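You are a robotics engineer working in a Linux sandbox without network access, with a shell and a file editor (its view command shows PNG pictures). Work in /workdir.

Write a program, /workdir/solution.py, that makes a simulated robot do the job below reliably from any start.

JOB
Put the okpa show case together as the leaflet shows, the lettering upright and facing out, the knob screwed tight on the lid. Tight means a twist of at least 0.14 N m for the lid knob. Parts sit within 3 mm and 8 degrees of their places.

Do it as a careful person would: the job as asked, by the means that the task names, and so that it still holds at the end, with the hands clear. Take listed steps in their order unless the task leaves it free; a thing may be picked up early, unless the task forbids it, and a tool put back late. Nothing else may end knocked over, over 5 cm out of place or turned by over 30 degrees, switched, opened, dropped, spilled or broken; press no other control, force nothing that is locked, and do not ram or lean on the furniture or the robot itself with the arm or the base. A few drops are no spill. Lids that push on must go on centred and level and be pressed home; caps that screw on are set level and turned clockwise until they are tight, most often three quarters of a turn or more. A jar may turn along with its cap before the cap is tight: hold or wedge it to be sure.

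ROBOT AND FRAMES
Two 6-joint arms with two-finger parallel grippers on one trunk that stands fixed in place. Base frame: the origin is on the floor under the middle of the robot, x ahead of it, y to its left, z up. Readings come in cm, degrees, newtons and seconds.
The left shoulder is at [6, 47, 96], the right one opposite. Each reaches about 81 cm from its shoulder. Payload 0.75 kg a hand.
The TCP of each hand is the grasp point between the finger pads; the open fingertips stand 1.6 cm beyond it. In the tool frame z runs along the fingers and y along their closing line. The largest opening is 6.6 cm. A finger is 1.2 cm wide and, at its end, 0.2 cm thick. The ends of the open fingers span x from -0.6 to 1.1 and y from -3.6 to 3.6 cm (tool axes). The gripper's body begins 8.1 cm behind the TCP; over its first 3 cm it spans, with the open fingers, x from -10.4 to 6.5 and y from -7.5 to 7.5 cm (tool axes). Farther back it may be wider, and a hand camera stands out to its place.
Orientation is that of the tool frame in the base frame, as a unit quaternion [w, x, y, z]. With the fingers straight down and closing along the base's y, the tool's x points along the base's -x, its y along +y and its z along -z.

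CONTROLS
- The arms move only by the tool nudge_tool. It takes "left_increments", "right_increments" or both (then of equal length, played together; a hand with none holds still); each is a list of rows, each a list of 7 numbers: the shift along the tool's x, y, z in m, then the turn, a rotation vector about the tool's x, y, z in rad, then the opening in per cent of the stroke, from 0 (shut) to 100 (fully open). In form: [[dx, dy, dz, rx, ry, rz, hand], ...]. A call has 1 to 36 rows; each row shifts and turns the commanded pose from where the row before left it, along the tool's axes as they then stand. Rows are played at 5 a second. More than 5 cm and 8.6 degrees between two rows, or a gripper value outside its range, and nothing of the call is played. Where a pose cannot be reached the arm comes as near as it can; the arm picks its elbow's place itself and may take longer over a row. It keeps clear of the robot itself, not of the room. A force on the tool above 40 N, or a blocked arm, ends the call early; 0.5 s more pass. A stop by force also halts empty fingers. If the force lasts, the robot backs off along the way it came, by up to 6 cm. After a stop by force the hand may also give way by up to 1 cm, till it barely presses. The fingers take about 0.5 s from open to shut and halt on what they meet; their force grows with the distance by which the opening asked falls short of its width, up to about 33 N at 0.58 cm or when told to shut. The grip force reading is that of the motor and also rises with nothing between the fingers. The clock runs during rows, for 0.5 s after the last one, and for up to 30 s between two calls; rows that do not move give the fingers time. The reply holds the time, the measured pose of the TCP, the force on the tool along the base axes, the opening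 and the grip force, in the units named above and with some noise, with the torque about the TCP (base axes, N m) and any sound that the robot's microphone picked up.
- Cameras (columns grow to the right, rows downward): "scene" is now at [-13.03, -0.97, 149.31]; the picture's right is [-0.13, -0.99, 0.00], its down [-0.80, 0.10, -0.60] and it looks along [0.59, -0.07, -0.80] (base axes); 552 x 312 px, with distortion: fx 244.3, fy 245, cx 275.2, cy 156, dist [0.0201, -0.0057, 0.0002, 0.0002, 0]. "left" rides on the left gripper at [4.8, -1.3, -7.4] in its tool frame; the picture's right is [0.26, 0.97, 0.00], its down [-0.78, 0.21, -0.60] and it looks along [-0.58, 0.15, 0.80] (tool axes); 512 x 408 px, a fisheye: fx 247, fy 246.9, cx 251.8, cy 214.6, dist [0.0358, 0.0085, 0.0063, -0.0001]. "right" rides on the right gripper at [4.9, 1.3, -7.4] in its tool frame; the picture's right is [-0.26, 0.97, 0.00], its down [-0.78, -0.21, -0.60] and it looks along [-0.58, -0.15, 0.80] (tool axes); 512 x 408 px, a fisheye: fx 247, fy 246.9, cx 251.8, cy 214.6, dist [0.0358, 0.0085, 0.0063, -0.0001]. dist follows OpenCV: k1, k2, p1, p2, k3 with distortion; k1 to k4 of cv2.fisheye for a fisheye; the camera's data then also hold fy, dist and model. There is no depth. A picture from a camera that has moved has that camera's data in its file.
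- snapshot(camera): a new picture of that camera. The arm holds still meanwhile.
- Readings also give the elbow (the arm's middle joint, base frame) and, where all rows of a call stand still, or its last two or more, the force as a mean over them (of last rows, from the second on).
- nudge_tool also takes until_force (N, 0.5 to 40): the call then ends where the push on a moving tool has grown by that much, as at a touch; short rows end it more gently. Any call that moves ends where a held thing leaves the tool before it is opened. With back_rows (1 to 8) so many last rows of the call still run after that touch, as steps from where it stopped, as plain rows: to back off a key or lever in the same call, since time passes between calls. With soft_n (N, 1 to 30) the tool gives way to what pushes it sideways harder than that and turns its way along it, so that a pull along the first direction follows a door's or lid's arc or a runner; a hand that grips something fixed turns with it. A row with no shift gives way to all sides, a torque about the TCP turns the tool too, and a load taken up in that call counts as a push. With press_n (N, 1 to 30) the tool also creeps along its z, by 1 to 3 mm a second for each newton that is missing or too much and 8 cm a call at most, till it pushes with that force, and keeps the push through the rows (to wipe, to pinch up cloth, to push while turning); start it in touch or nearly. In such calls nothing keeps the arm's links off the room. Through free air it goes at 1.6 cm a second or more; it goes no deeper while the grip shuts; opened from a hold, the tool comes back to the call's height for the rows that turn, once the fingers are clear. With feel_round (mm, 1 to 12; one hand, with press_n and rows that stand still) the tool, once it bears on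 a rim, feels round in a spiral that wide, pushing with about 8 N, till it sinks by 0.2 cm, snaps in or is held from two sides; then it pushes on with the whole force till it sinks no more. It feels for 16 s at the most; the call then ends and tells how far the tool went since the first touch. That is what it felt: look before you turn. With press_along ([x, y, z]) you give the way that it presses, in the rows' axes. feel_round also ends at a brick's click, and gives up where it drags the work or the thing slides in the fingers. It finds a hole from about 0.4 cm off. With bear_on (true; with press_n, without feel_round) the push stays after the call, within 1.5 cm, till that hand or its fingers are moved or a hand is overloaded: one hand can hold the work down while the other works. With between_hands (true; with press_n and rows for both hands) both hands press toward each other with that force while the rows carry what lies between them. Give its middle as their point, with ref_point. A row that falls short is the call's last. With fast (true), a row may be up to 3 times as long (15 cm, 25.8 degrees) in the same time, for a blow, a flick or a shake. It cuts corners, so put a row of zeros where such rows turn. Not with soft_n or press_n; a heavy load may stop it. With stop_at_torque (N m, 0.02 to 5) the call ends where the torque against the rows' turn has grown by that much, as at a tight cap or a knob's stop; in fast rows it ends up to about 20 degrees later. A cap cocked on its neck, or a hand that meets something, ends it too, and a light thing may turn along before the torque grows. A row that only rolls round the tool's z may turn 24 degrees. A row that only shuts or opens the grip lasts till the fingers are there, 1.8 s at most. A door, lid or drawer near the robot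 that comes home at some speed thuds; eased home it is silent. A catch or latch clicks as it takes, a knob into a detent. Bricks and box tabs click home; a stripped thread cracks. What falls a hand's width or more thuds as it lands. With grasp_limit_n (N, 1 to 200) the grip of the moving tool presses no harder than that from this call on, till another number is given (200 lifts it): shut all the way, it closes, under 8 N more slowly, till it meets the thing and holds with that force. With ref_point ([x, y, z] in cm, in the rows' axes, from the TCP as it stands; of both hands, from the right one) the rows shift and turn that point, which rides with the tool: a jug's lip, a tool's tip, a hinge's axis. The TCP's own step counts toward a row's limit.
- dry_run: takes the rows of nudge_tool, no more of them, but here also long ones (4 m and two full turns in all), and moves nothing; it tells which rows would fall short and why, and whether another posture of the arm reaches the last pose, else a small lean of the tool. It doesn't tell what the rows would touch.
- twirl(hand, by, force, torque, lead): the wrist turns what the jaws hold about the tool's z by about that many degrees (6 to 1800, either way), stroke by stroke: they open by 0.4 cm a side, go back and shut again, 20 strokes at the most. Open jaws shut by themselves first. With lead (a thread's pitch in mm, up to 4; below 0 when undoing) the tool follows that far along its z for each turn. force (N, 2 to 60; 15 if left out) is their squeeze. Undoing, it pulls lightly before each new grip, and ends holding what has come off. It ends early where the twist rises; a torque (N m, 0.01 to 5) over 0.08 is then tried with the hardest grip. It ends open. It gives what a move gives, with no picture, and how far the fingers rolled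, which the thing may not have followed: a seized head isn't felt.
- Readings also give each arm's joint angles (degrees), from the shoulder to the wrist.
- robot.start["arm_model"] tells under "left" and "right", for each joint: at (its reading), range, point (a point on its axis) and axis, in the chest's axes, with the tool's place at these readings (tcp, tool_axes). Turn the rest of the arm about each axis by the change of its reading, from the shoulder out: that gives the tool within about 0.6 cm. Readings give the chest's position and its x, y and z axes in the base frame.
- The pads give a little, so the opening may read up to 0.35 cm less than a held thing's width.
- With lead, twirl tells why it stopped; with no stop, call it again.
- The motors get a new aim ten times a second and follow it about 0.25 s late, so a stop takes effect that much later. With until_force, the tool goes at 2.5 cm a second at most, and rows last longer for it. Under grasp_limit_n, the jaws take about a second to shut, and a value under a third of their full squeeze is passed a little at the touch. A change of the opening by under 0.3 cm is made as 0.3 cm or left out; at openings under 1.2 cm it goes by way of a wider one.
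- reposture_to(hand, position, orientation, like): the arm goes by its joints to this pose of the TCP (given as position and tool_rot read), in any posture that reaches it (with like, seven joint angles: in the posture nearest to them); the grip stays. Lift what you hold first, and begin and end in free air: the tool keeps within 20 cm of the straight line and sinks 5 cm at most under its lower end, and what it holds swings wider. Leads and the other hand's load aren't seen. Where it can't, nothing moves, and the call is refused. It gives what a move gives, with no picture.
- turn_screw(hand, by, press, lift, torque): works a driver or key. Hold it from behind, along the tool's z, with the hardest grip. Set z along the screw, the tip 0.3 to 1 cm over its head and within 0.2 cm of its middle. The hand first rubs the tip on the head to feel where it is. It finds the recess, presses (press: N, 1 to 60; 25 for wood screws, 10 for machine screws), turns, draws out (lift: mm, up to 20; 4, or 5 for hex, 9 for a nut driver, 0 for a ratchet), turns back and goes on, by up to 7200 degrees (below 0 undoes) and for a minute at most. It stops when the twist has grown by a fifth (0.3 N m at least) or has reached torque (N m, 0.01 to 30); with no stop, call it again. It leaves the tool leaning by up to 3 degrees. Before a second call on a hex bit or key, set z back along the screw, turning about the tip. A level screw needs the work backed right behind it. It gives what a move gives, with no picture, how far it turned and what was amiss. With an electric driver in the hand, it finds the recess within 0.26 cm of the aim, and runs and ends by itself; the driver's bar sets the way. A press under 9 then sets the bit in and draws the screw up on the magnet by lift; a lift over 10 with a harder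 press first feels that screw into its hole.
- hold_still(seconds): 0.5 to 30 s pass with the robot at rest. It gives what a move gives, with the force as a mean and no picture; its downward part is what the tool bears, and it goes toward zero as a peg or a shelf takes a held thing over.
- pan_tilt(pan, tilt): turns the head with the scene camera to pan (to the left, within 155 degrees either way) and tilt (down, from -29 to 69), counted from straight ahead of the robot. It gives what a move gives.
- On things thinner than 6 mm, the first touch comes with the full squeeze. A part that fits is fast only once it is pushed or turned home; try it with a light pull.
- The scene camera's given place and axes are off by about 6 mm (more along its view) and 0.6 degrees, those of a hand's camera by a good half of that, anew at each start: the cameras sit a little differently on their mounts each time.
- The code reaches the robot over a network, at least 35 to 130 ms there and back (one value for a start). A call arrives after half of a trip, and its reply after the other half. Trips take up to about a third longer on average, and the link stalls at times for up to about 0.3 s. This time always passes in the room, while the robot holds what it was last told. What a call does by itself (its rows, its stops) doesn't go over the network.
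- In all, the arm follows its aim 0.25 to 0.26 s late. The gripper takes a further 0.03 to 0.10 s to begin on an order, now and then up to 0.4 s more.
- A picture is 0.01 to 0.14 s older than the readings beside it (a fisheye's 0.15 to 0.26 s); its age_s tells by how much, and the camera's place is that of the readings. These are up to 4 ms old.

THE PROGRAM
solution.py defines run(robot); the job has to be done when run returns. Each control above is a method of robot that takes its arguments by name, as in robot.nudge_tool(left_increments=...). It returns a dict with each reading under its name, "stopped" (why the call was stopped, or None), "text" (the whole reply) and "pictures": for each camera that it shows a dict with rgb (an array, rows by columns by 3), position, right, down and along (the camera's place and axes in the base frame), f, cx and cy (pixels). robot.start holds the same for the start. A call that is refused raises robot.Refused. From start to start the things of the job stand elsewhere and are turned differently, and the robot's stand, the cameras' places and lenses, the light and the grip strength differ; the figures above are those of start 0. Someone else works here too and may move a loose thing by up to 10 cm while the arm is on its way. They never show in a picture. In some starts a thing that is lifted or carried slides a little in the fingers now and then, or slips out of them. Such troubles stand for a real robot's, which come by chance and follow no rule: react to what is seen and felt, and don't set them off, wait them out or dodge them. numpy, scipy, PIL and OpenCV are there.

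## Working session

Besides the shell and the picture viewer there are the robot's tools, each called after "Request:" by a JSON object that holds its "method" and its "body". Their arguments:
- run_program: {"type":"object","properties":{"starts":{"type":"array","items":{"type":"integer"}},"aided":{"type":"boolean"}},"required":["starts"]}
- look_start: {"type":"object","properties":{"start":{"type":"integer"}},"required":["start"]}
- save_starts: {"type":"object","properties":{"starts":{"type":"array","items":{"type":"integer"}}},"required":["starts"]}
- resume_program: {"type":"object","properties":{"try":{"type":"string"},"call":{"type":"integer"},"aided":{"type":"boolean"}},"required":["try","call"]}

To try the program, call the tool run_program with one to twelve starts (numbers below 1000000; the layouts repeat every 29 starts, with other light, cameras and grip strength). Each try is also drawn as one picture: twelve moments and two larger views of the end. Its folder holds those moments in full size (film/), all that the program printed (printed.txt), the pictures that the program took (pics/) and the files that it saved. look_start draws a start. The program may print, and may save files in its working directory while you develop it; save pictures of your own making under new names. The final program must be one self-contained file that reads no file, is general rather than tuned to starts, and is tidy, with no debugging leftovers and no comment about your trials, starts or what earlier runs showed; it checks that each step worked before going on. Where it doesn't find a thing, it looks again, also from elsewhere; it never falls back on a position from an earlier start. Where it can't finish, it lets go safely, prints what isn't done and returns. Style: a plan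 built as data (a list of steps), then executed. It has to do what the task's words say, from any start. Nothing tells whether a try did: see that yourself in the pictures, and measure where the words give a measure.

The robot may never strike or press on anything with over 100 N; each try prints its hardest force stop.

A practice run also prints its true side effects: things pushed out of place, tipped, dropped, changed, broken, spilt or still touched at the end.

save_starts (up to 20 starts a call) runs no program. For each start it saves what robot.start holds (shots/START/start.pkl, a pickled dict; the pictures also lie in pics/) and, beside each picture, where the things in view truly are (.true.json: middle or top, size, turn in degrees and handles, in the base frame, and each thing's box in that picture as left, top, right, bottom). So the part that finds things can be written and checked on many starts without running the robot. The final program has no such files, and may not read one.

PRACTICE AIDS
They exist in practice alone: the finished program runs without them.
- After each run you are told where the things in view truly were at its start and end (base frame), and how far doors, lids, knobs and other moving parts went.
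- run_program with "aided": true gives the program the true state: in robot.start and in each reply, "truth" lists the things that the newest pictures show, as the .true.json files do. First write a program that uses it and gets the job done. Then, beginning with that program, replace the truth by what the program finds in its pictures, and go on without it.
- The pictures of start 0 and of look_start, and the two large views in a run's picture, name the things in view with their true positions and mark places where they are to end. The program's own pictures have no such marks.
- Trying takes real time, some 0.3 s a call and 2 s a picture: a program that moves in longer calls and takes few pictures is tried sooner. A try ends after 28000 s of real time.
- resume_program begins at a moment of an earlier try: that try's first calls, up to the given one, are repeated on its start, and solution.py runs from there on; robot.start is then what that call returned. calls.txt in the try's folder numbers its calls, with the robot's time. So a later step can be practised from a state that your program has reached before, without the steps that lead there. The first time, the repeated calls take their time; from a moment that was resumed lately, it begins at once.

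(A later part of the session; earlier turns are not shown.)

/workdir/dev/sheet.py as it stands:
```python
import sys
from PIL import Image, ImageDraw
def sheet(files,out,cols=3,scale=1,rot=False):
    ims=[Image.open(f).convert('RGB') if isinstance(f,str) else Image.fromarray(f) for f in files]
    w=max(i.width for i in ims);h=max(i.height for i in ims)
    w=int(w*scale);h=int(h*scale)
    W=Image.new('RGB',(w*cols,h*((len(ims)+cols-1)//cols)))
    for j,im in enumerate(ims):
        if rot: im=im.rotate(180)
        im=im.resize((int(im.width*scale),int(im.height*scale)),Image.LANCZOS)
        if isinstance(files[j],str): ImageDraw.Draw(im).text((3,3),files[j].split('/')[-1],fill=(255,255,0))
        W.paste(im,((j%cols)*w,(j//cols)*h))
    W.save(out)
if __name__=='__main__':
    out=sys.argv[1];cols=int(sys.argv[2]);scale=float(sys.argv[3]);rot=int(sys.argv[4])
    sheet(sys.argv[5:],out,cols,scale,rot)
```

```bash
cd /workdir && cat src/c5_arm.py src/c6_planning.py
```

```text
# ------------------------------------------------------------------------------------------ motion

STROKE = 6.61


class Arm(Hand):
    """Commands one arm.  The rows are relative, so the arm keeps its own account of the commanded pose."""
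    WEIGHTS = ((1, (3, 0, 18), 7.8), (2, (15, 0, 0), 5.9), (6, (0, 0, -14), 9.8))
    SOFTNESS = np.array([0, 0.165, 0.15, 1.0, 0.7, 0])
    FRICTION, LOAD_FRICTION = np.array([0.25, 0.22, 0.47, 0.12, 0.14, 0.3]), np.array([0, 0.07, 0, 0, 0, 0])

    def __init__(self, world, name, start):
        super().__init__(world, name, start)
        self.mounting = inv(self.read) @ Picture(start['pictures'][name]).given
        self.camera = Thing(world, name + ' camera', self, self.mounting, spread(0.25, 0.25, 0.35, 0.25, 0.25, 0.25))
        self.bias, self.grip, self.held = np.zeros(6), 100.0, None
        self.anchor()

    def gravity(self, posture):
        """Torque of the arm's weight on each joint, in N m."""
        frames, twists = links(posture, self.side), screws(posture, self.side)
        return sum(weight / 100 * (twists[2] + np.cross(twists[3:].T, apply(frames[link], point))[:, 2]) * (np.arange(6) <= link)
                   for link, point, weight in self.WEIGHTS)

    def anchor(self):
        self.aim = forward(self.joints + self.bias + self.SOFTNESS * self.gravity(self.joints), self.side)

    def rows(self, aims):
        changes = [log(inv(before) @ aim) for before, aim in zip([self.aim] + aims, aims)]
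        return [[*map(float, change[:3] / 100), *map(float, change[3:]), float(self.grip)] for change in changes]

    def aims(self, postures):
        """Commanded poses that make up for sag and friction along these postures."""
        out, last, drag = [], inverse(self.read, self.side), np.zeros(6)
        for posture in postures:
            torque = self.gravity(posture)
            friction = self.FRICTION + self.LOAD_FRICTION * np.abs(torque)
            drag, last = np.clip(drag + 8 * (posture - last), -friction, friction), posture
            out.append(forward(posture + self.bias + self.SOFTNESS * torque + drag, self.side))
        return out

    def learn(self, postures):
        """After a move through free air, takes a share of what each joint fell short by for a lasting bias."""
        self.bias += np.interp(np.ptp(postures, axis=0).max(), (0, 10), (0.3, 0.5)) * wrap(postures[-1] - inverse(self.read, self.side))

    def line(self, goal, step=1.0, angle=3.0):
        """Postures on the straight way to a true tool pose."""
        return [self.posture(tool) for tool in between(self.pose, goal, step, angle)]


class Robot:
    """The two arms and three cameras, and the world as they know it."""

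    def __init__(self, link):
        self.link, self.world = link, World()
        self.arms = [Arm(self.world, name, link.start) for name in ('left', 'right')]
        self.left, self.right = self.arms
        self.scene_camera = Thing(self.world, 'scene camera', None, np.eye(4), np.zeros((6, 6)))

    def take(self, reply):
        for arm in self.arms:
            arm.take(reply)
        return reply

    def play(self, aims):
        """Plays commanded poses, given by arm; returns why the motion ended early, if it did."""
        count = max(map(len, aims.values())) + 1
        aims = {arm: list(poses) + [poses[-1]] * (count - len(poses)) for arm, poses in aims.items()}
        for first in range(0, count, 36):
            batch = {arm: poses[first:first + 36] for arm, poses in aims.items()}
            reply = self.take(self.link.nudge_tool(**{arm.name + '_increments': arm.rows(poses) for arm, poses in batch.items()}))
            for arm, poses in batch.items():
                arm.aim = poses[-1]
            reason = reply['stopped'] or ('out of reach' if 'out of reach' in reply['text'] else None)
            if reason:
                for arm in aims:
                    arm.anchor()
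                return reason
        return None

    def follow(self, paths):
        """Moves arms through free air along postures."""
        reason = self.play({arm: arm.aims(postures) for arm, postures in paths.items()})
        if reason:
            raise Trouble(f'the arm stopped on its way: {reason}')
        for arm, postures in paths.items():
            arm.learn(postures)

    def glide(self, arm, goal, step=1.0):
        self.follow({arm: arm.line(goal, step, 3 * step)})

    def press(self, arm, goal, step=0.4):
        """A straight move that may meet something."""
        self.play({arm: arm.aims(arm.line(goal, step, 2))})

    def set_grip(self, arm, width):
        arm.grip = float(np.clip(100 * width / STROKE, 0, 100))
        self.play({arm: [arm.aim]})

    def snapshot(self, arm=None):
        """A new picture of an arm's camera, or of the scene camera, and that camera."""
        name = 'scene' if arm is None else arm.name
        return Picture(self.link.snapshot(camera=name)['pictures'][name]), self.scene_camera if arm is None else arm.camera

    def turn_head(self, pan, tilt):
        self.take(self.link.pan_tilt(pan=pan, tilt=tilt))
        self.take(self.link.hold_still(seconds=1))
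        self.world.put(self.scene_camera, None, self.snapshot()[0].given, spread(0.6, 0.6, 0.9, 0.6, 0.6, 0.6))


def paced(waypoints, side, step=3.5, angle=7.0):
    """Postures along straight joint moves, one a row, with a gentle start and end."""
    fine = np.vstack([np.linspace(a, b, 60) for a, b in zip(waypoints, waypoints[1:])])
    tools = forward(fine, side)
    moves = np.linalg.norm(np.diff(tools[:, :3, 3], axis=0), axis=1)
    turns = np.degrees((Rotation.from_matrix(tools[:-1, :3, :3]).inv() * Rotation.from_matrix(tools[1:, :3, :3])).magnitude())
    time = np.r_[0, np.cumsum(np.max([moves / step, turns / angle, np.abs(np.diff(fine, axis=0)).max(1) / 9], 0) + 1e-9)]
    count = int(time[-1]) + 3
    speed = np.minimum(1, np.minimum(np.arange(1, count + 1), np.arange(count, 0, -1)) / 3)
    return [np.array([np.interp(t, time, joint) for joint in fine.T]) for t in np.cumsum(speed) / speed.sum() * time[-1]]


# ---------------------------------------------------------------------------------------- planning

PLATFORM = block(25, 70, 0, 84, x=-5.5)
TABLE = block(60, 150, -5, 0, x=75)
UPPER_ARM_BOX, FOREARM_BOX = block(5.5, 4.5, -12, 33, x=2.5), block(18, 3.5, -3.5, 3.5, x=15)
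BODY_POINTS = np.vstack([box_points(*box, 2.6) for box in GRIPPER_BOXES])
FOREARM_POINTS = np.linspace((0, 0, 0), (FOREARM, 0, 0), 8)


def hand_points(opening):
    """Points on the gripper, in the tool frame, and the room that each of them needs."""
    sections = np.array([finger_corners(opening, side) for side in (1, -1)]).reshape(2, 3, 4, 3)
    rings = np.concatenate([np.linspace(sections[:, 0], sections[:, 1], 7), sections[None, :, 2]])
    fingers = np.concatenate([rings, (rings[:, :, :2] + rings[:, :, 2:]) / 2], 2).reshape(-1, 3)
    return np.vstack([fingers, BODY_POINTS]), np.r_[np.interp(fingers[:, 2], (-4.5, 1.5), (0.5, 0.1)), np.full(len(BODY_POINTS), 0.9)]


def gripper_boxes(tool, opening):
    return [(tool, box) for box in GRIPPER_BOXES + [block(2.7, opening / 2 + 3, -8.1, -3), block(1.5, opening / 2 + 1.5, -3, 1.6)]]


def arm_boxes(arm, joints=None):
    frames = links((arm.joints if joints is None else joints) + arm.offsets, arm.side)
    return [(frames[1], UPPER_ARM_BOX), (frames[2], FOREARM_BOX)] + gripper_boxes(frames[-1], arm.opening)


def boxes_of(thing, at=None):
    return [(thing.pose if at is None else at, box) for box in thing.shape.boxes]


class Space:
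    """Boxes, each with its pose, to keep clear of."""

    def __init__(self, boxes):
        self.backs = np.array([inv(at @ shift(*(low + high) / 2)) for at, (low, high) in boxes]).reshape(-1, 4, 4)
        self.halves = np.array([(high - low) / 2 for _, (low, high) in boxes]).reshape(-1, 3)

    def distance(self, points, limit=5.0):
        """For each row of points, the distance of each point from the nearest box."""
        out = np.full(points.shape[:-1], limit)
        middle = points.mean(1)
        radius = np.linalg.norm(points - middle[:, None], axis=2).max(1)
        near = np.linalg.norm(np.maximum(np.abs(apply(self.backs, middle)) - self.halves[:, None], 0), axis=2) < radius + limit
        for back, half, rows in itertools.compress(zip(self.backs, self.halves, near), near.any(1)):
            x, y, z = np.moveaxis(np.abs(apply(back, points[rows])) - half, -1, 0)
            outside = np.sqrt(np.maximum(x, 0) ** 2 + np.maximum(y, 0) ** 2 + np.maximum(z, 0) ** 2)
            out[rows] = np.minimum(out[rows], outside + np.minimum(np.maximum(np.maximum(x, y), z), 0))
        return out

    def drop(self, points):
        """How far these points can be lowered before they meet something."""
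        depths = np.arange(0, 40, 0.25)
        return depths[np.argmax(self.distance(points - depths[:, None, None] * Z).min(1) < 0.15)]

    def hand_room(self, tools, opening):
        points, need = hand_points(opening)
        return (self.distance(apply(np.reshape(tools, (-1, 4, 4)), points)) - need).min(1)

    def room(self, arm, postures, opening, load=None):
        """Spare room round the arm, and round the points of its load, in each posture."""
        frames = links(np.array(postures) + arm.offsets, arm.side)
        room = np.minimum(self.hand_room(frames[-1], opening), self.distance(apply(frames[2], FOREARM_POINTS), 14.0).min(1) - 5.5)
        return room if load is None else np.minimum(room, self.distance(apply(frames[-1], load)).min(1))


def strain(arm, postures):
    """A cost for each posture that is zero in comfort and infinite out of range."""
    q = np.atleast_2d(postures)
    elbow = np.minimum(q[:, 2], q[:, 2] + arm.offsets[2])
    margin = np.min([(elbow - 25) / 26, (150 - q[:, 2]) / 15, (q[:, 1] + 80) / 15, (66 - q[:, 1]) / 10, (q[:, 4] - 12) / 15,
                     (120 - q[:, 4]) / 15, (120 - np.abs(q[:, 3])) / 30, (168 - np.abs(q[:, 5])) / 15, (100 - np.abs(q[:, 0])) / 15], 0)
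    return np.where(margin > 0, 1.5 * (1 - np.minimum(margin, 1)) ** 2 + (np.maximum(42 - elbow, 0) / 7) ** 2, np.inf)


def raised(arm, tool, most):
    """The tool pose lifted by as much of this height as the arm reaches."""
    lifted = (shift(z=height) @ tool for height in np.linspace(most, 0, 8))
    return next((at for at in lifted if stretch(at, arm.side) < REACH + 1.3 and strain(arm, arm.posture(at))[0] < 5), tool)


def vias(arm, tool):
    """Postures near a tool pose: higher, nearer to the shoulder or the robot, and aside in the plane of the pads."""
    ways = [unit(way * [1, 1, 0]) for way in (shoulder(arm.side) - tool[:3, 3], -X, np.cross(tool[:3, 1], Z), np.cross(Z, tool[:3, 1]))]
    moves = [up * Z for up in (5, 10, 17)] + [up * Z + far * way for up in (0, 4, 10, 17) for far in (6, 13, 20) for way in ways]
    return [arm.posture(shift(*move) @ tool) for move in moves if stretch(shift(*move) @ tool, arm.side) < REACH + 0.7]


def route(arm, goal, space, opening, load, margin):
    """Waypoints (postures) from where the arm is to a true tool pose, clear of everything by up to this margin, or None."""
    ends = [inverse(arm.read, arm.side), arm.posture(goal)]
    end_places = forward(np.array(ends), arm.side)[:, :3, 3]
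    end_rooms = space.room(arm, ends, opening, load)

    def clear(postures):
        away = np.linalg.norm(forward(postures, arm.side)[:, None, :3, 3] - end_places, axis=2)
        need = np.minimum(margin, (np.minimum(0.8 * end_rooms, end_rooms - 0.15) + 0.06 * margin * away).min(1))
        return space.room(arm, postures, opening, load) >= need

    def passable(a, b):
        postures = np.linspace(a, b, int(np.abs(b - a).max() / 2.0) + 3)
        return clear(postures[1::5]).all() and clear(postures).all()

    if passable(*ends):
        return ends
    random = np.random.default_rng(1)
    loose = [ends[0] + (ends[1] - ends[0]) * random.uniform(0, 1, 6) + random.normal([0, -12, 5, 0, 0, 0], [14, 14, 16, 15, 18, 15])
             for _ in range(60)]
    nodes = np.array(vias(arm, arm.pose) + vias(arm, goal) + loose)
    nodes = np.vstack([ends, nodes[np.isfinite(strain(arm, nodes)) & clear(nodes)]])
    length = np.linalg.norm((nodes[:, None] - nodes) * [1, 1, 0.7, 0.3, 0.4, 0.2], axis=2) + 6
    length[0, 1], checked = np.inf, set()
    for _ in range(1500):
        previous = dijkstra(length, indices=0, return_predecessors=True)[1]
        if previous[1] < 0:
            break
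        path = [1]
        while path[0] != 0:
            path.insert(0, previous[path[0]])
        legs = list(zip(path, path[1:]))
        for leg in legs[-1:] + legs[:-1]:
            if leg not in checked and not passable(*nodes[list(leg)]):
                length[leg] = np.inf
                break
            checked.add(leg)
        else:
            return list(nodes[path])
    return None


@dataclass
class Kind:
    """How parts of one kind are held: grasps (tool pose in the part's frame, cost), and sizes."""
    shape: Shape
    grasps: list
    width: float
    opening: float
    stand_depth: float
    seat_depth: float
    give: float
    feet: list
    sights: list
    face: tuple = (0, 0, 0)
    drops: tuple = (0.0,)
    leans: tuple = (0.0,)
    shares: dict = field(default_factory=dict)


def make_kind(shape, grasps, width, opening, *more):
    space = Space([(np.eye(4), box) for box in shape.boxes])
    rooms = space.hand_room([grasp for grasp, _ in grasps], width + 1.3)
    return Kind(shape, [grasp for grasp, room in zip(grasps, rooms) if room > 0], width, opening, *more)


def slants(azimuths, tilts):
    """Tool orientations and their costs; the camera sees the work best from the low side."""
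    return [(pointing(azimuth, tilt, roll), (tilt / 40) ** 2 + 0.3 * bool(roll))
            for azimuth in azimuths for tilt in tilts for roll in (0, 180) if tilt or not roll]


def stacked(outline, *heights):
    return [(x, y, z) for x, y in outline for z in heights]


def post_kind():
    """The shallow, slanted grasps are for a post that lies on its side."""
    ways = slants((0, 90, 180, 270), range(0, 71, 10))
    ways += [(slant @ shift(z=-1), cost + 1) for slant, cost in slants((0, 90, 180, 270), range(50, 91, 10))]
    grasps = [(shift(z=height) @ slant, cost + extra) for height, extra in ((12.3, 0.1), (10.5, 0), (7.5, 0.2)) for slant, cost in ways]
    return make_kind(post_shape(), grasps, 2 * POST_HALF, 3.8, RACK_TOP - BOARD_TOP, SOCKET_DEPTH, 0.5, oblong(0.8, 0.8),
                     stacked(oblong(1.3, 1.3), SOCKET_DEPTH + 0.1, 4.5, 10))


def pane_kind(half_length):
    grasps = [(shift(x, 0, PANE_HEIGHT - depth) @ slant, cost + extra + (x / 5) ** 2) for depth, extra in ((3.0, 0), (2.2, 0.3), (1.3, 0.8))
              for x in (0, 1.5, -1.5, 3, -3, 4.5, -4.5) for slant, cost in slants((0, 180), range(0, 61, 10))]
    return make_kind(pane_shape(half_length), grasps, 2 * PANE_HALF, 1.9, COMB_TOP - BOARD_TOP, POST_LENGTH - SOCKET_DEPTH, 0.5,
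                     oblong(half_length, 0), stacked(oblong(half_length, 0)[:2], 15, 18, 22) + [(0, 0, 12.6), (0, 0, 6)],
                     Y, (0.0, 1.0, 2.0, 3.0), (0.0, 3.0))


def down_to(height, slant, aside=0.0):
    """A grasp on an upright axis with the fingertips just across it and their lowest point at this height."""
    sine = np.linalg.norm(slant[:2, 2])
    tool = slant @ shift(-max(aside, 0.6 * sine), 0, sine - 1.56)
    return shift(z=height - apply(tool, finger_corners(0, 1)[:4])[:, 2].min()) @ tool


def frame_kind():
    bars = [(shift(x, side * SOCKET_AT[1]), (0, 180), (x / 6) ** 2) for side in (1, -1) for x in (0, 3, -3, 6, -6)]
    bars += [(shift(side * SOCKET_AT[0], y), (90, 270), 0.8 + (y / 5) ** 2) for side in (1, -1) for y in (0, 3, -3)]
    grasps = [(at @ down_to(0.3, slant, 0.3), 2 * cost + extra) for at, azimuths, extra in bars
              for slant, cost in slants(azimuths, range(0, 41, 10))]
    return make_kind(frame_shape(), grasps, CASE_HALF[0] - FRAME_INNER[0], 5.2, 0.5, FRAME_SOCKET, 2.0, oblong(*SOCKET_AT),
                     stacked(oblong(CASE_HALF[0] + 0.3, CASE_HALF[1] + 0.3), 0, 3))


def lid_kind():
    grasps = [(down_to(LID_PLATE[1] + 0.25, slant, 0.25), cost) for slant, cost in slants(range(0, 360, 15), range(0, 51, 10))]
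    return make_kind(lid_shape(), grasps, 2 * BOSS_RADIUS, 4.8, 0.5, LID_PLATE[0], 3.0, oblong(*LID_PLUG),
                     stacked(oblong(*SOCKET_AT), 0.9, 3), Z)


def knob_kind():
    grasps = [(down_to(0.45, slant), cost) for slant, cost in slants(range(0, 360, 18), range(0, 51, 10))]
    return make_kind(knob_shape(), grasps, 2 * KNOB_RADIUS, 5.4, 0.5, STUD_TOP - THREAD_START, 10.0, [(0, 0)],
                     stacked(oblong(1.5, 1.5), -1.6, 0.6, 2.5))


@dataclass
class Hold:
    """A way for one arm to have a part in hand where it rests: let go this far above, and leave by this move."""
    arm: Arm
    grasp: np.ndarray
    cost: float
    exit: np.ndarray
    drop: float = 0.0
    lean: float = 0.0

    def tool(self, rest):
        return rest @ turn('x', self.lean) @ self.grasp


PARTING = shift(z=-7.5)
EXITS = [PARTING] + [shift(side * x, 0, z) for x, z in ((3.5, -4), (0, -4.5), (4.5, -6), (4, -1), (6, -3.5)) for side in ((1, -1) if x else (1,))]


def hold(arm, kind, grasp, rest, rise, space, drops, lean):
    """The hold with this grasp on a part that rests at this pose and has to rise so far, or None."""
    rest = rest @ turn('x', lean)
    if stretch(shift(z=rise) @ rest @ grasp, arm.side) > REACH + 1.3:
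        return None
    itself = Space([(rest, box) for box in kind.shape.boxes])
    for drop in drops:
        tool = shift(z=drop) @ rest @ grasp
        postures = [arm.posture(shift(z=height) @ rest @ grasp) for height in np.linspace(drop, rise, 4)]
        cost = strain(arm, postures).max()
        if not np.isfinite(cost) or np.ptp(postures, axis=0).max() > 60:
            return None
        room, best, least = space.room(arm, postures, kind.opening).min(), None, np.inf
        for way in EXITS if room > 0 else ():
            out = [arm.posture(tool @ shift(*share * way[:3, 3])) for share in (1, 0.35)]
            effort = max(cost, strain(arm, out).max())
            if (effort < least - 0.3 and np.abs(out[0] - postures[0]).max() < 45 and space.room(arm, out, kind.opening).min() > 0
                    and itself.hand_room([tool @ way], kind.width)[0] > 1.2):
                best, least = way, effort
                if least < cost + 0.5:
                    break
        if best is not None:
            return Hold(arm, grasp, least + 0.35 * drop + 0.6 * max(0.0, 1 - room) + lean / 3, best, drop, lean)
    return None


def sharing(kind, grasp):
    """Which of a kind's grasps leave room for a hand with this one, also as either of them backs off."""
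    if grasp.tobytes() not in kind.shares:
        grasps, free = np.array([other for other, _ in kind.grasps]), np.ones(len(kind.grasps), bool)
        for own, others in ((grasp, grasps), (grasp, grasps @ PARTING), (grasp @ PARTING, grasps)):
            free[free] = Space(gripper_boxes(own, kind.opening)).hand_room(others[free], kind.opening) > 0.8
        kind.shares[grasp.tobytes()] = free
    return kind.shares[grasp.tobytes()]


def meeting(kind, giver, taker, space):
    """A pose in the air at which one arm can hand a part to the other, or None."""
    options = []
    for x, y, yaw in itertools.product((30, 37, 44), (-9, 0, 9), range(0, 360, 20)):
        at = flat(x, y, 93.5, yaw)
        if max(stretch(at @ h.grasp, h.arm.side) for h in (giver, taker)) < REACH - 1:
            postures = [[h.arm.posture(at @ h.grasp @ way) for way in (np.eye(4), PARTING)] for h in (giver, taker)]
            cost = sum(strain(h.arm, q).max() + abs(q[0][3]) / 200 for h, q in zip((giver, taker), postures))
            if np.isfinite(cost):
                options.append((cost, at, postures))
    for cost, at, (giving, taking) in sorted(options, key=lambda option: option[0])[:5]:
        if min(space.room(giver.arm, giving, kind.opening).min(), space.room(taker.arm, taking, kind.opening).min(),
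               Space(arm_boxes(giver.arm, giving[0])[:2]).room(taker.arm, taking, kind.opening).min()) > 2:
            return at
    return None


POST_SEATS = [flat(*SOCKET_AT * corner, PLINTH_TOP - SOCKET_DEPTH, 180 + 90 * i) for i, corner in enumerate(CORNERS)]
SHORT_SEATS = [flat(side * SOCKET_AT[0], 0, PLINTH_TOP, side * 90) for side in (1, -1)]
LONG_SEATS = [flat(0, side * SOCKET_AT[1], PLINTH_TOP, 90 + side * 90) for side in (1, -1)]
FRAME_SEAT = shift(z=PLINTH_TOP - SOCKET_DEPTH + POST_LENGTH - FRAME_SOCKET)
LID_SEAT = shift(z=FRAME_HEIGHT - LID_PLATE[0])
KNOB_SEAT = shift(z=THREAD_START)
POST_FLIP = shift(z=POST_LENGTH) @ turn('z', 90) @ turn('x', 180)
HOVER, RELAY_COST = 1.5, 2.5


def upright(grasps):
    return [(grasp, cost) for grasp, cost in grasps if grasp[2, 2] < -0.999]


def reach_cost(side, grasps, places):
    """For each place (an array of poses) a rough cost of having a part in hand there, from the wrist's reach alone."""
    wrists = apply(places, [grasp[:3, 3] - WRIST_TO_TCP * grasp[:3, 2] for grasp, _ in grasps])
    beyond = np.maximum(np.linalg.norm(wrists - shoulder(side), axis=2) - 55, 0)
    return (np.array([cost for _, cost in grasps]) + (beyond / 3) ** 2 + 4 * np.maximum(beyond - 3, 0) ** 2).min(1)


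def work_place(plinth, boards, front, jobs):
    """Where on the table the plinth is best reached for all jobs; a job is a list of ways (side, grasps, raised seat, cost)."""
    here = plinth.pose
    places = np.array([flat(x, y, here[2, 3], heading(here) + yaw) for x in front + np.arange(9.6, 22, 0.5)
                       for y in np.arange(-26, 26, 1.0) for yaw in range(-28, 29, 4)])
    corners = apply(places, np.c_[oblong(*CASE_HALF), np.zeros(4)])
    spare = corners[..., 0].min(1) - front
    for board, side in zip(boards, (1, -1)):
        spare = np.minimum(spare, (-side * apply(inv(board.pose), corners)[..., 1]).min(1) - BOARD_HALF[1] - 0.9)
    usable = spare >= min(0, spare.max())
    places = places[usable]
    cost = 0.01 * np.linalg.norm(places[:, :3, 3] - here[:3, 3], axis=1)
    for ways in jobs:
        cost += np.min([reach_cost(side, grasps, places @ seat) + extra for side, grasps, seat, extra in ways if grasps], 0)
    return places[cost.argmin()]
```

```bash
cd /workdir && cat src/c7_finding.py dev/common.py dev/tail.py dev/y1.py dev/m2.py dev/exp.sh
```

```text
# ------------------------------------------------------------------------------------------ finding

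TABLE_AREA = np.arange(24, 82, 1.5), np.arange(-63, 64, 1.5)


def grid(*axes):
    return np.stack(np.meshgrid(*axes, indexing='ij'), -1).reshape(-1, len(axes))


def filled(half_x, half_y, z, count=5):
    return grid(np.linspace(-half_x, half_x, count), np.linspace(-half_y, half_y, count), [z])


def ring(half_x, half_y, z, count=6):
    corners = np.c_[oblong(half_x, half_y), np.full(4, z)]
    return np.linspace(corners, np.roll(corners, 1, 0), count, endpoint=False).reshape(-1, 3)


@dataclass
class Pattern:
    """How a thing looks from afar: patches (points, tint, weight), the headings to try, the score that it needs, and its sole."""
    patches: list
    headings: range
    enough: float
    sole: np.ndarray


def rim_pattern(height, white):
    rim = [(ring(*SOCKET_AT + step, height), 'blue', 0.5) for step in (-0.7, 0.7)]
    return Pattern(rim + [(ring(15.2, 11.7, height / 2), 'blue', -0.6), (ring(7.5, 4, height), 'blue', -0.6), (filled(8, 4.5, height), 'white', white)],
                   range(0, 180, 6), 0.55 + 0.75 * max(white, 0), ring(*SOCKET_AT, 0))


def leaflet_pattern():
    """Only its lower half stands out against the table."""
    def lower(points):
        return apply(turn('y', LEAFLET_LEAN) @ shift(z=LEAFLET[1] / 2) @ turn('y', -90), points[points[:, 0] < 0])

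    return Pattern([(lower(ring(14.4, 19.9, 0, 14)), 'white', 0.7), (lower(filled(11, 17, 0, 8)), 'white', 0.3),
                    (lower(ring(16.8, 22.3, 0, 14)), 'white', -0.8)], range(-30, 31, 5), 0.4, np.zeros((1, 3)))


PLINTH_PATTERN, FRAME_PATTERN, LEAFLET_PATTERN = rim_pattern(PLINTH_TOP, 0.6), rim_pattern(FRAME_HEIGHT, -0.3), leaflet_pattern()
BOARD_PATTERN = Pattern([(ring(15, 13, BOARD_TOP, 10), 'wood', 0.5), (ring(15, 13, BOARD_TOP, 10), 'any', 0.3), (filled(12, 10, BOARD_TOP), 'any', 0.3),
                         (ring(17.5, 15.5, 0.5, 10), 'wood', -0.7)], range(-30, 31, 5), 0.4, np.zeros((1, 3)))
LETTERING = grid([PANE_STANDS[0][0, 3]], np.linspace(-8, 8, 17), [8.4, 9.9]), 'red', 0.5
PANE_BOARD_PATTERN = replace(BOARD_PATTERN, patches=BOARD_PATTERN.patches + [LETTERING])
LID_PATTERN = Pattern([(ring(10.2, 6.7, LID_PLATE[1]), 'white', 0.6), (ring(6, 4, LID_PLATE[1]), 'white', 0.4),
                       (ring(12.5, 9, 1), 'white', -0.6)], range(0, 180, 6), 0.4, filled(9.4, 5.9, 0, 9))
KNOB_PATTERN = Pattern([(ring(0.7, 0.7, 1.5, 2), 'red', 1), (ring(2.8, 2.8, 1.2, 3), 'red', -1.5)], range(1), 0.5, ring(0.5, 0.5, 0, 1))
POST_PATTERN = Pattern([(grid(np.linspace(-7, 7, 15), [-0.6, 0, 0.6], [1.5]), 'changed', 1), (ring(10, 3, 1, 10), 'changed', -0.6)],
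                       range(0, 180, 5), 0.25, grid(np.linspace(-7.5, 7.5, 31), [-0.4, 0.4], [0]))
POST_LYING = shift(-POST_LENGTH / 2, 0, POST_HALF) @ turn('y', 90)


class Heights:
    """A map of how high the given boxes stand above the table."""
    CELL, CORNER = 0.25, np.array([0.0, -100.0])

    def __init__(self, boxes):
        self.map = np.zeros((480, 800), np.float32)
        tops = [apply(at, grid(*zip(low, high))) for at, (low, high) in boxes]
        for corners in sorted(tops, key=lambda corners: corners[:, 2].max()):
            cells = np.rint((corners[:, :2] - self.CORNER) / self.CELL).astype(np.int32)
            cv2.fillConvexPoly(self.map, cv2.convexHull(cells[:, ::-1].copy()), float(corners[:, 2].max()))

    def under(self, points):
        cells = np.clip(np.rint((points[..., :2] - self.CORNER) / self.CELL).astype(int), 0, np.array(self.map.shape) - 1)
        return self.map[cells[..., 0], cells[..., 1]]

    def rest(self, place, sole):
        """The pose in which a thing with this sole comes to rest when it is let down at this level place."""
        slopes = [(-0.5, 0.5) if extent > 4 else (0, 0) for extent in np.ptp(sole[:, :2], axis=0)]
        points, levers = apply(place, sole), np.c_[np.ones(len(sole)), sole[:, :2]]
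        rise, slope_x, slope_y = linprog([1, 0, 0], -levers, points[:, 2] - self.under(points), bounds=[(None, None), *slopes]).x
        return place @ exp(np.r_[0, 0, rise, np.arctan(slope_y), -np.arctan(slope_x), 0])


class Survey:
    """A picture as maps of how blue, wooden, red and white it is beside the table; the camera's pose is in the table's frame."""

    def __init__(self, picture, camera, front=None):
        self.picture, self.eye, self.back = picture, camera[:3, 3], inv(camera)
        pixels = self.pixels(grid(*TABLE_AREA, [0]))
        self.table = np.median(picture.colours(pixels[None, picture.contains(pixels)])[0], 0)
        red, green, blue = np.moveaxis((picture.rgb + 3) / (self.table + 3), -1, 0)
        total = red + green + blue
        coolness, redness = (blue - red) / total, ramp((red - green) / total, 0.15, 0.25)
        self.maps = {'blue': ramp(coolness, 0.08, 0.16), 'red': redness,
                     'wood': ramp(-coolness, 0.07, 0.13) * ramp(coolness, -0.33, -0.27) * (1 - redness),
                     'white': ramp(np.log(total / 3), 0.05, 0.22) * ramp(np.abs(coolness), 0.13, 0.07)}
        self.maps['any'] = np.max([*self.maps.values(), ramp((2 * green - red - blue) / total, 0.03, 0.06)], 0)
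        self.front = self.front_edge() if front is None else front

    def compare(self, earlier):
        """Adds a map of what has changed since an earlier picture from the same place, leaving out soft shadows."""
        change = np.log((self.picture.rgb + 15) / (earlier.rgb + 15))
        change = cv2.GaussianBlur(change, (0, 0), 0.7) - cv2.medianBlur(np.uint8(np.clip(128 + 200 * change, 0, 255)), 21) / 200 + 0.64
        self.maps['changed'] = ramp(np.linalg.norm(change, axis=2), 0.06, 0.2)

    def front_edge(self):
        """Going away from the robot, the x at which the dark before the table gives way to its top."""
        xs, ys = np.arange(20, 40, 0.2), np.arange(-24, 25, 2)
        light = self.picture.colours(self.pixels(grid(xs, ys, [0])).reshape(len(xs), len(ys), 2)).sum(2)
        return xs[np.argmax(np.percentile(light, 60, axis=1) > 0.72 * self.table.sum())] + 0.3

    def along_sight(self, place, height):
        """The place at another height that looks the same from the camera."""
        sight = place[:3, 3] - self.eye
        return shift(*sight * (height - place[2, 3]) / sight[2]) @ place

    def pixels(self, points):
        return self.picture.project(apply(self.back, points))

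    def mask(self, boxes):
        """1 in the picture, but 0 over these boxes."""
        out = np.ones(self.picture.rgb.shape[:2], np.float32)
        for at, (low, high) in boxes:
            outline = self.pixels(apply(at, box_points(low - 0.5, high + 0.5, 6)))
            cv2.fillConvexPoly(out, cv2.convexHull(np.rint(outline).astype(np.int32)), 0)
        return out

    def search(self, pattern, xs, ys, heights, ignore=()):
        """The best place for a pattern over this area, and its score; what lies over the ignored boxes does not count."""
        mask = self.mask(ignore)
        maps = {tint: (self.maps[tint] * mask).astype(np.float32) for _, tint, _ in pattern.patches}

        def rate(options):
            places = turn('z', options[:, 2])
            places[:, :2, 3] = options[:, :2]
            places[:, 2, 3] = np.percentile(heights.under(apply(places, pattern.sole)), 65, axis=1)
            scores = 0
            for points, tint, weight in pattern.patches:
                points = apply(places, points)
                columns, rows = np.moveaxis(self.pixels(points).astype(np.float32), -1, 0)
                scores += weight * (cv2.remap(maps[tint], columns, rows, cv2.INTER_LINEAR) * (points[..., 0] > self.front)).mean(1)
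            return options[scores.argmax()], places[scores.argmax()], scores.max()

        best = max((rate(grid(xs, ys, [yaw])) for yaw in pattern.headings), key=lambda result: result[2])
        for step in (0.5, 0.2):
            steps = step * np.arange(-3, 4)
            best = rate(best[0] + grid(steps, steps, 3 * steps * (len(pattern.headings) > 1)))
        return best[1:]
def truths(o):
    out=[]
    for t in o.get('truth') or []:
        if 'size' in t and not any(u['name']==t['name'] and u['centre']==t['centre'] for u in out): out.append(t)
    return out
def aided_things(r):
    w=r.world;T=truths(r.link.start);table=Thing(w,'table',None,shift(0,0,74),spread(.001,.001,.05,.01,.01,.01))
    out={}
    def add(n,t,sh,yaw=0): out[n]=Thing(w,n,table,flat(*t['centre'][:2],t['foot_top_z'][0]-74,t['yaw']+yaw),spread(.05,.05,.05,.05,.05,.4),sh)
    g=lambda n:[t for t in T if t['name']==n]
    for n,k,sh in(('plinth','show case plinth',plinth_shape()),('frame','top frame',frame_shape()),('lid','show case lid',lid_shape()),('knob','lid knob',knob_shape()),('front','lettered pane',pane_shape(LONG_PANE)),('back','long plain pane',pane_shape(LONG_PANE))):
        if g(k): add(n,g(k)[0],sh)
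    for i,t in enumerate(sorted(g('corner post'),key=lambda t:t['centre'][1])): add(f'post{i}',t,post_shape())
    for i,t in enumerate(sorted(g('short pane'),key=lambda t:t['centre'][0])): add(f'short{i}',t,pane_shape(SHORT_PANE))
    out['table']=table
    return out
def jgo(r,arm,*tools):
    for t in tools: assert stretch(t,arm.side)<59.8,(stretch(t,arm.side),P6(t))
    r.follow({arm:paced([inverse(arm.read,arm.side)]+[arm.posture(t) for t in tools],arm.side)})
def at(x,y,z,az=0,tilt=0,roll=0): return shift(x,y,z)@pointing(az,tilt,roll)
def settle(r,arm,goal,n=3,tol=.12):
    for i in range(n):
        d=D6(goal,arm.pose)
        if np.linalg.norm(d[:3])<tol and np.linalg.norm(d[3:])<.6: break
        r.glide(arm,goal,.7)
    print('  settle',arm.name,i,D6(goal,arm.pose))
def r2(d): d=np.radians(d);return np.array([[np.cos(d),-np.sin(d)],[np.sin(d),np.cos(d)]])
def aided_init(j,T,tight=False):
    g=lambda n:[t for t in T if t['name']==n];w=j.world;cov=spread(.1,.1,.02,.03,.03,.6)
    ps=sorted(g('corner post'),key=lambda t:t['centre'][1]);ya=ps[0]['yaw']
    L=np.mean([p['centre'][:2] for p in ps],0)-r2(ya)@[12.55,1.5];w.put(j.boards[0],j.table,flat(*L,0,ya),cov)
    p=g('lettered pane')[0];yb=p['yaw']+90;R=np.array(p['centre'][:2])-r2(yb)@[3.6,0];w.put(j.boards[1],j.table,flat(*R,0,yb),cov)
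    for n,x in(('show case plinth',j.plinth),('top frame',j.frame),('show case lid',j.lid),('lid knob',j.knob)):
        t=g(n)[0];w.put(x,j.table,flat(*t['centre'][:2],t['foot_top_z'][0]-74,t['yaw']),cov)
    w.put(j.leaflet,j.table,flat((L[0]+R[0])/2+21,(L[1]+R[1])/2,0,0),cov)
def describe(t):
    if t is None: return 'NONE'
    def gs(h):
        g=h.grasp;return '%s tilt %.0f%s at %s c%.1f%s'%(h.arm.name[0],np.degrees(np.arccos(-g[2,2].clip(-1,1))),'^' if g[2,0]>.01 else '',np.round(g[:3,3],1),h.cost,' drop %.0f'%h.drop if h.drop else '')
    return '%-13s cost %.1f seat %s | '%(t.part.name,t.cost,np.round(t.seat[:2,3],1))+gs(t.pick)+(' c%.1f d%.0f'%(t.place.cost,t.place.drop) if t.relay is None else ' => '+gs(t.place)+' via %s'%np.round(P6(t.relay)[[0,1,5]]))
def tr(link,part):
    T=[u for u in truths(link.last) if part.name.split()[-1] in u['name'] and 'board' not in u['name']]
    T=sorted(T,key=lambda u:np.linalg.norm(np.array(u['centre'][:2])-part.pose[:2,3]))[:1]
    return [{k:v for k,v in u.items() if k not in('box','size')} for u in T]
def errs(j,T):
    out='';g=lambda n:[t for t in T if t['name']==n]
    for x,n,dy in((j.boards[0],'post board',90),(j.boards[1],'pane board',90),(j.plinth,'show case plinth',0),(j.frame,'top frame',0),(j.lid,'show case lid',0),(j.knob,'lid knob',None)):
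        if not x.present: out+=' %s:LOST'%n.split()[-1][:3];continue
        if not g(n): continue
        t=g(n)[0];d=np.linalg.norm(x.pose[:2,3]-t['centre'][:2]);a=0 if dy is None else wrap(heading(x.pose)-t['yaw']-dy,180)
        out+=' %s %.1f,%.0f%s'%(n.replace('show case ','')[:3],d,a,' BAD' if d>2.5 or abs(a)>6 else '')
    return out


# ---- development harness
import pickle, time, os, traceback
np.set_printoptions(precision=2, suppress=True, linewidth=190)
class Logged:
    def __init__(s, r):
        s.r = r; s.start = r.start; s.Refused = r.Refused; s.log = [('start', {}, r.start)]; s.truth = {}; s.note(r.start)
    def note(s, o):
        s.last = o
        for t in o.get('truth') or []: pass
    def __getattr__(s, n):
        def f(**k):
            o = getattr(s.r, n)(**k); s.log.append((n, k, o)); s.note(o)
            odd = [l for l in o['text'].split('\n') if not l.startswith(('t:', 'left_', 'right_', 'chest', 'head')) and 'allow a turn' not in l]
            if odd and n != 'snapshot' and VERBOSE: print('  !!', len(s.log) - 1, n, o['stopped'], odd)
            return o
        return f
VERBOSE = True
SEEN = []
def _seen(self, picture, camera, thing, result):
    n = len(LINK.log) - 1
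    if result is None:
        SEEN.append((n, camera.name, thing.name, None, None, False)); return
    SEEN.append((n, camera.name, thing.name, picture.project(apply(inv(result.camera), result.probe.point)), result.found, result.good))
    if VERBOSE > 1 or not result.good: print('   see', n, camera.name[0], thing.name, '%.2f %d' % (result.share, result.found.sum()), result.good)
def _jumped(self, camera, thing, jump, best):
    print('   wide', len(LINK.log) - 1, camera.name[0], thing.name, 'same' if jump is thing.local else 'JUMP', '%.2f' % best.share, D6(thing.pose, camera.pose @ inv(best.camera)))
World.seen, World.jumped = _seen, _jumped
def P6(m):
    return np.r_[m[:3, 3], Rotation.from_matrix(m[:3, :3]).as_euler('ZYX', degrees=True)[::-1]]
def D6(a, b):
    c = log(inv(a) @ b); return np.r_[c[:3], np.degrees(c[3:])]
def S6(c):
    return np.sqrt(np.diag(c)) * [1, 1, 1, 57.3, 57.3, 57.3]
import builtins
_F = []
def print(*a, **k):
    if _F: builtins.print(*a, file=_F[0], flush=True)
    else: builtins.print(*a, **k)
_run = run
def run(robot):
    global LINK
    _F.append(open('dev.txt', 'w'))
    LINK = Logged(robot)
    try: globals().get('main', _run)(LINK)
    except Exception as e: print(traceback.format_exc()); builtins.print(len(LINK.log) - 1, repr(e)[:150])
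    finally: pickle.dump(dict(log=LINK.log, seen=SEEN), open('log.pkl', 'wb'))
def done(job, step):
    print('DONE', len(LINK.log) - 1, step.task, 'cpu %.0f' % time.process_time())
    for p in job.parts:
        if p.seat is not None and not hasattr(p, 'told'): p.told = 1; print('  truth', tr(LINK, p), P6(p.pose))
    checkpoint(job)
def troubled(job, step, trouble):
    print('TROUBLE', len(LINK.log) - 1, [f.name for f in traceback.extract_tb(trouble.__traceback__)][1:])
    builtins.print(len(LINK.log) - 1, step.task[:22], '-', str(trouble)[:70])
    checkpoint(job)

import sys, io, types
class _U(pickle.Unpickler):
    def find_class(s, m, n): return globals()[n] if m == 'sol' else super().find_class(m, n)
def checkpoint(j):
    mod = sys.modules.setdefault('sol', types.ModuleType('sol'))
    for n, c in list(globals().items()):
        if isinstance(c, type) and c.__module__ in (__name__, 'sol'): c.__module__ = 'sol'; setattr(mod, n, c)
    link, j.link = j.link, None
    n = len(link.log) - 1 + getattr(j, 'base_call', 0)
    pickle.dump(j, open(f'state{n}.pkl', 'wb')); j.link = link
    pass
def restore(link, blob, n):
    import base64, zlib
    j = _U(io.BytesIO(zlib.decompress(base64.b85decode(blob)))).load(); j.link = link; j.base_call = n
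    return j
def show(job, tag):
    job.snapshot(None)
    T = truths(job.link.last)
    builtins.print(tag, ' | '.join('%s %s y%.0f t%s' % (t['name'].split()[-1][:3], t['centre'], t['yaw'], t['tilt']) for t in T if t['name'] in ('corner post', 'lettered pane', 'show case plinth') and (t['centre'][1] < 6)), job.right.force)
def main(link):
    job = restore(link, BLOB, CALL); move = job.move; arm = move.place.arm
    show(job, 'start')
    for h in (10, 7.5, 5, 2.5):
        job.press(arm, move.tool(h), 0.6)
    show(job, 'h2.5'); job.snapshot(job.left)
    seat = move.base.pose @ move.seat
    for y, yaw in ((-0.3, 0), (0.3, 0), (0, 0), (0, 2), (0, -2), (0, 0)):
        job.press(arm, seat @ shift(0, y, 0) @ turn('z', yaw) @ inv(seat) @ move.tool(2.5), 0.1)
        show(job, f'y{y} yaw{yaw} ' + str(D6(seat, move.part.pose)))
    job.press(arm, move.tool(0.3), 0.4)
    show(job, 'low ' + str(D6(seat, move.part.pose)))
    job.snapshot(job.left)
import sys;sys.path.insert(0,'/workdir/dev')
from off import *
shape=post_shape();E=[]
for run in sys.argv[1:]:
    R=pickle.load(open(f'/tmp/m_{run}.pkl','rb'));log=pickle.load(open(f'runs/{run}/log.pkl','rb'))['log']
    full=max(r['edges'] for r in R if r['name']=='plinth')
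    panes={r['n']:r for r in R if 'pane' in r['name'] and 'board' not in r['name']}
    for r in R:
        if r['name']!='plinth' or r['wide'] or r['edges']<full or r['n'] not in panes or r['cam']=='scene': continue
        if 'confirm' not in r['why']: continue
        pic,_=picture_at(log,r['n']);c=(inv(r['pose'])@panes[r['n']]['pose'])[:3,3]
        seats=sorted(POST_SEATS,key=lambda s:np.linalg.norm(s[:2,3]-c[:2]))[:2];u=unit(seats[0][:3,3]-seats[1][:3,3]);out=[];sh=[]
        for s in seats:
            g=inv(s)@r['camera'];cov=seen_from(inv(g),spread(.08,.08,.06,2,2,1.5))
            m=match(pic,shape,g,cov,[p@s for p in r['solids']])
            if m is None or not m.good: out.append(np.full(3,np.nan));sh.append(0 if m is None else m.share);continue
            P=r['camera']@inv(m.camera);out.append(apply(P,[0,0,15.5])-apply(s,[0,0,15.5]));sh.append(m.share)
        T=[t for t in truths(log[r['n']][2]) if t['name']=='corner post'];tt=[]
        for s in seats:
            p=(r['pose']@s)[:2,3];t=[t for t in T if np.linalg.norm(t['centre'][:2]-p)<3];tt.append(t[0]['tilt'] if t else None)
        sp=(out[0]-out[1])@u;E.append((sp,tt))
        if np.isnan(sp) or abs(sp)>.3 or any(tt): print(run[4:],r['n'],r['cam'][0],'spread %.2f'%sp,'along %.2f %.2f'%(out[0]@u,-out[1]@u),'side %.2f %.2f'%tuple(o@np.cross(Z,u) for o in out),np.round(sh,2),tt)
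z=np.array([e for e,t in E if not any(t)]);print(len(z),np.isnan(z).sum(),np.nanmean(z),np.nanstd(z))
#!/bin/bash
# exp.sh RUNDIR CALL EXP: development build that starts from a saved state
cd /workdir
python3 - "$1" "$2" <<'P' > /tmp/blob.py
import sys,zlib,base64
print('BLOB=%r;CALL=%s'%(base64.b85encode(zlib.compress(open(f'runs/{sys.argv[1]}/state{sys.argv[2]}.pkl','rb').read())),sys.argv[2]))
P
./build.sh /tmp/blob.py $3
```

```bash
cd /workdir && ls runs | tail -20 && cat runs/018_start27/printed.txt | cut -c1-420 | head -40; cat dev/off.py | head -60
```

```text
013_start8
014_start19
014_start21
014_start26
014_start8
015_start19
016_start19
017_start0
017_start1
017_start12
017_start14
017_start17
017_start2
017_start26
017_start27
017_start3
017_start4
017_start5
017_start7
018_start27
start pli [41.0, 5.1, 75.3] y-1 t0 | pos [29.3, -2.5, 82.4] y-1 t0 | pos [52.5, -3.2, 82.4] y89 t2 | pan [40.8, -2.8, 94.8] y-1 t1 [ 0.6  2.3 -0.2]
h2.5 pli [41.0, 5.1, 75.3] y-1 t0 | pos [29.1, -2.5, 82.4] y-1 t2 | pos [52.7, -3.2, 82.4] y89 t3 | pan [40.6, -2.7, 85.5] y-1 t0 [-1.9  0.1  1.9]
y-0.3 yaw0 [-0.07 -0.06  2.4   0.06 -0.05  0.07] pli [41.0, 5.1, 75.3] y-1 t0 | pos [29.1, -2.6, 82.4] y-1 t2 | pos [52.6, -3.2, 82.4] y89 t3 | pan [40.6, -2.8, 85.5] y-1 t0 [ 2.9  4.  -2.4]
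y0.3 yaw0 [-0.05  0.19  2.37 -0.23  0.18  0.41] pli [41.0, 5.1, 75.3] y-1 t0 | pos [29.1, -2.5, 82.4] y-1 t2 | pos [52.6, -3.2, 82.4] y89 t3 | pan [40.7, -2.5, 85.5] y-1 t1 [-4.4 -6.2  0. ]
y0 yaw0 [-0.07  0.13  2.33  0.01 -0.05  0.3 ] pli [41.0, 5.1, 75.3] y-1 t0 | pos [29.1, -2.5, 82.4] y-1 t2 | pos [52.6, -3.2, 82.4] y89 t3 | pan [40.6, -2.6, 85.4] y-1 t0 [ 1.8  6.1 -2.3]
y0 yaw2 [-0.06  0.17  2.38  0.18 -0.16  2.05] pli [41.0, 5.1, 75.3] y-1 t0 | pos [29.1, -2.6, 82.4] y-1 t2 | pos [52.6, -3.2, 82.4] y89 t3 | pan [40.6, -2.6, 85.5] y1 t0 [ 2.6  5.1 -2.3]
y0 yaw-2 [-0.02 -0.06  2.38 -0.52 -0.19 -1.56] pli [41.0, 5.1, 75.3] y-1 t0 | pos [29.2, -2.5, 82.4] y-1 t2 | pos [52.3, -3.2, 82.3] y89 t0 | pan [40.7, -2.7, 85.5] y-2 t1 [-2.9 -6.7 -1.3]
y0 yaw0 [ 0.06 -0.05  2.27 -0.31  0.14  0.1 ] pli [41.0, 5.2, 75.3] y-1 t0 | pos [29.3, -2.6, 82.4] y-1 t0 | pos [52.3, -3.1, 82.4] y88 t0 | pan [40.8, -2.8, 85.4] y-1 t1 [ 2.3  4.4 -2.2]
low [ 0.25 -0.03  0.15 -0.2  -0.17 -0.14] pli [41.0, 5.2, 75.3] y-1 t0 | pos [29.3, -2.5, 82.4] y-1 t1 | pos [52.3, -3.1, 82.4] y88 t0 | pan [40.9, -2.7, 83.3] y-1 t0 [ 0.1 -1.   1.5]
"""offline helpers: exec the development build and walk a log"""
import glob,pickle,sys,os
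os.chdir('/workdir');sys.path.insert(0,'/workdir/dev')
_src=''.join(open(f).read() for f in sorted(glob.glob('src/c*.py'))+['dev/common.py','dev/tail.py'])
open('/tmp/lib.py','w').write(_src);sys.path.insert(0,'/tmp')
import lib
from lib import *
from builtins import print
from sheet import sheet
def load(run):
    return pickle.load(open(glob.glob(f'/workdir/runs/{int(run):03d}_*')[0]+'/log.pkl','rb'))['log']
class Fake:
    Refused=Exception
    def __init__(s,start): s.start=start;s.log=[0]
def offline(log):
    lib.LINK=Fake(log[0][2]);lib.VERBOSE=0;World.seen=World.jumped=lambda *a:None
    return Robot(lib.LINK)
def overlay(pic,C,shape,solids=(),scale=2,box=None,col=(0,255,0),img=None,spacing=3):
    if img is None: img=cv2.resize(pic.rgb.astype(np.uint8),None,fx=scale,fy=scale,interpolation=cv2.INTER_CUBIC)
    p=probes(shape,C,pic,solids,spacing)
    if p is not None:
        for u in (pic.project(apply(inv(C),p.point))+.5)*scale-.5: cv2.circle(img,(int(u[0]+.5),int(u[1]+.5)),0 if scale<3 else 1,col,-1)
    return img
def dims(make,d,views,its=8,sd=.15,verbose=True):
    """views: (picture, C, cov, other solids)"""
    d=np.array(d,float);d0=d.copy()
    for it in range(its):
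        H=np.eye(len(d))/sd**2;g=-(d-d0)/sd**2;sh=make(d);st=[];out=[]
        for pic,C,cov,sol in views:
            so=sol+[box_planes(*b) for b in sh.screens]
            m=match(pic,sh,C,cov,so)
            if m is None or m.found.sum()<10: out.append(None);continue
            out.append(m);p=m.probe;px,n,offs,G,L=scan(pic,m.camera,p,3);e,q=nearest_edges(offs,G,L)
            t=np.array([np.linalg.norm(x-sh.edges[k].start)/np.linalg.norm(sh.edges[k].end-sh.edges[k].start) for x,k in zip(p.point,p.edge)])
            def pr(s,x):
                P=np.array([s.edges[k].start*(1-u)+s.edges[k].end*u for k,u in zip(p.edge,t)]);return (pic.project(apply(inv(m.camera@exp(x)),P))*n).sum(1)
            b=pr(sh,np.zeros(6));Jd=np.array([pr(make(d+1e-4*v),np.zeros(6))-b for v in np.eye(len(d))]).T/1e-4;Jc=np.array([pr(sh,1e-5*v)-b for v in np.eye(6)]).T/1e-5
            w=np.minimum(1,8/np.bincount(p.edge)[p.edge])*q**2/(1+(e/(1.5 if it<3 else .7))**2)**2/.3**2;pri=np.linalg.inv(cov)
            Hc=Jc.T@(Jc*w[:,None])+pri;Xc=Jc.T@(Jd*w[:,None])
            H+=Jd.T@(Jd*w[:,None])-Xc.T@np.linalg.solve(Hc,Xc);g+=Jd.T@(w*e)-Xc.T@np.linalg.solve(Hc,Jc.T@(w*e)-pri@log(inv(C)@m.camera))
            st.append((m.share,np.sqrt(np.mean(e[m.found]**2))))
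        d=d+np.linalg.solve(H,g)
        if verbose and it in(0,its-2,its-1): print(np.round(d,3).tolist(),np.mean(st,0),len(st))
    print(' sd',np.round(np.sqrt(np.diag(np.linalg.inv(H))),3).tolist());return d,out

_logs={}
def state(run,n):
    """job, and the log of that run"""
    import io
    j=lib._U(open(f'/workdir/runs/{run}/state{n}.pkl','rb')).load()
    if run not in _logs: _logs[run]=pickle.load(open(f'/workdir/runs/{run}/log.pkl','rb'))['log']
    lib.LINK=j.link=Fake(_logs[run][0][2]);return j,_logs[run]
def picture_at(log,n):
    while log[n][0]!='snapshot': n-=1
    c=log[n][1]['camera'];return Picture(log[n][2]['pictures'][c]),c
```

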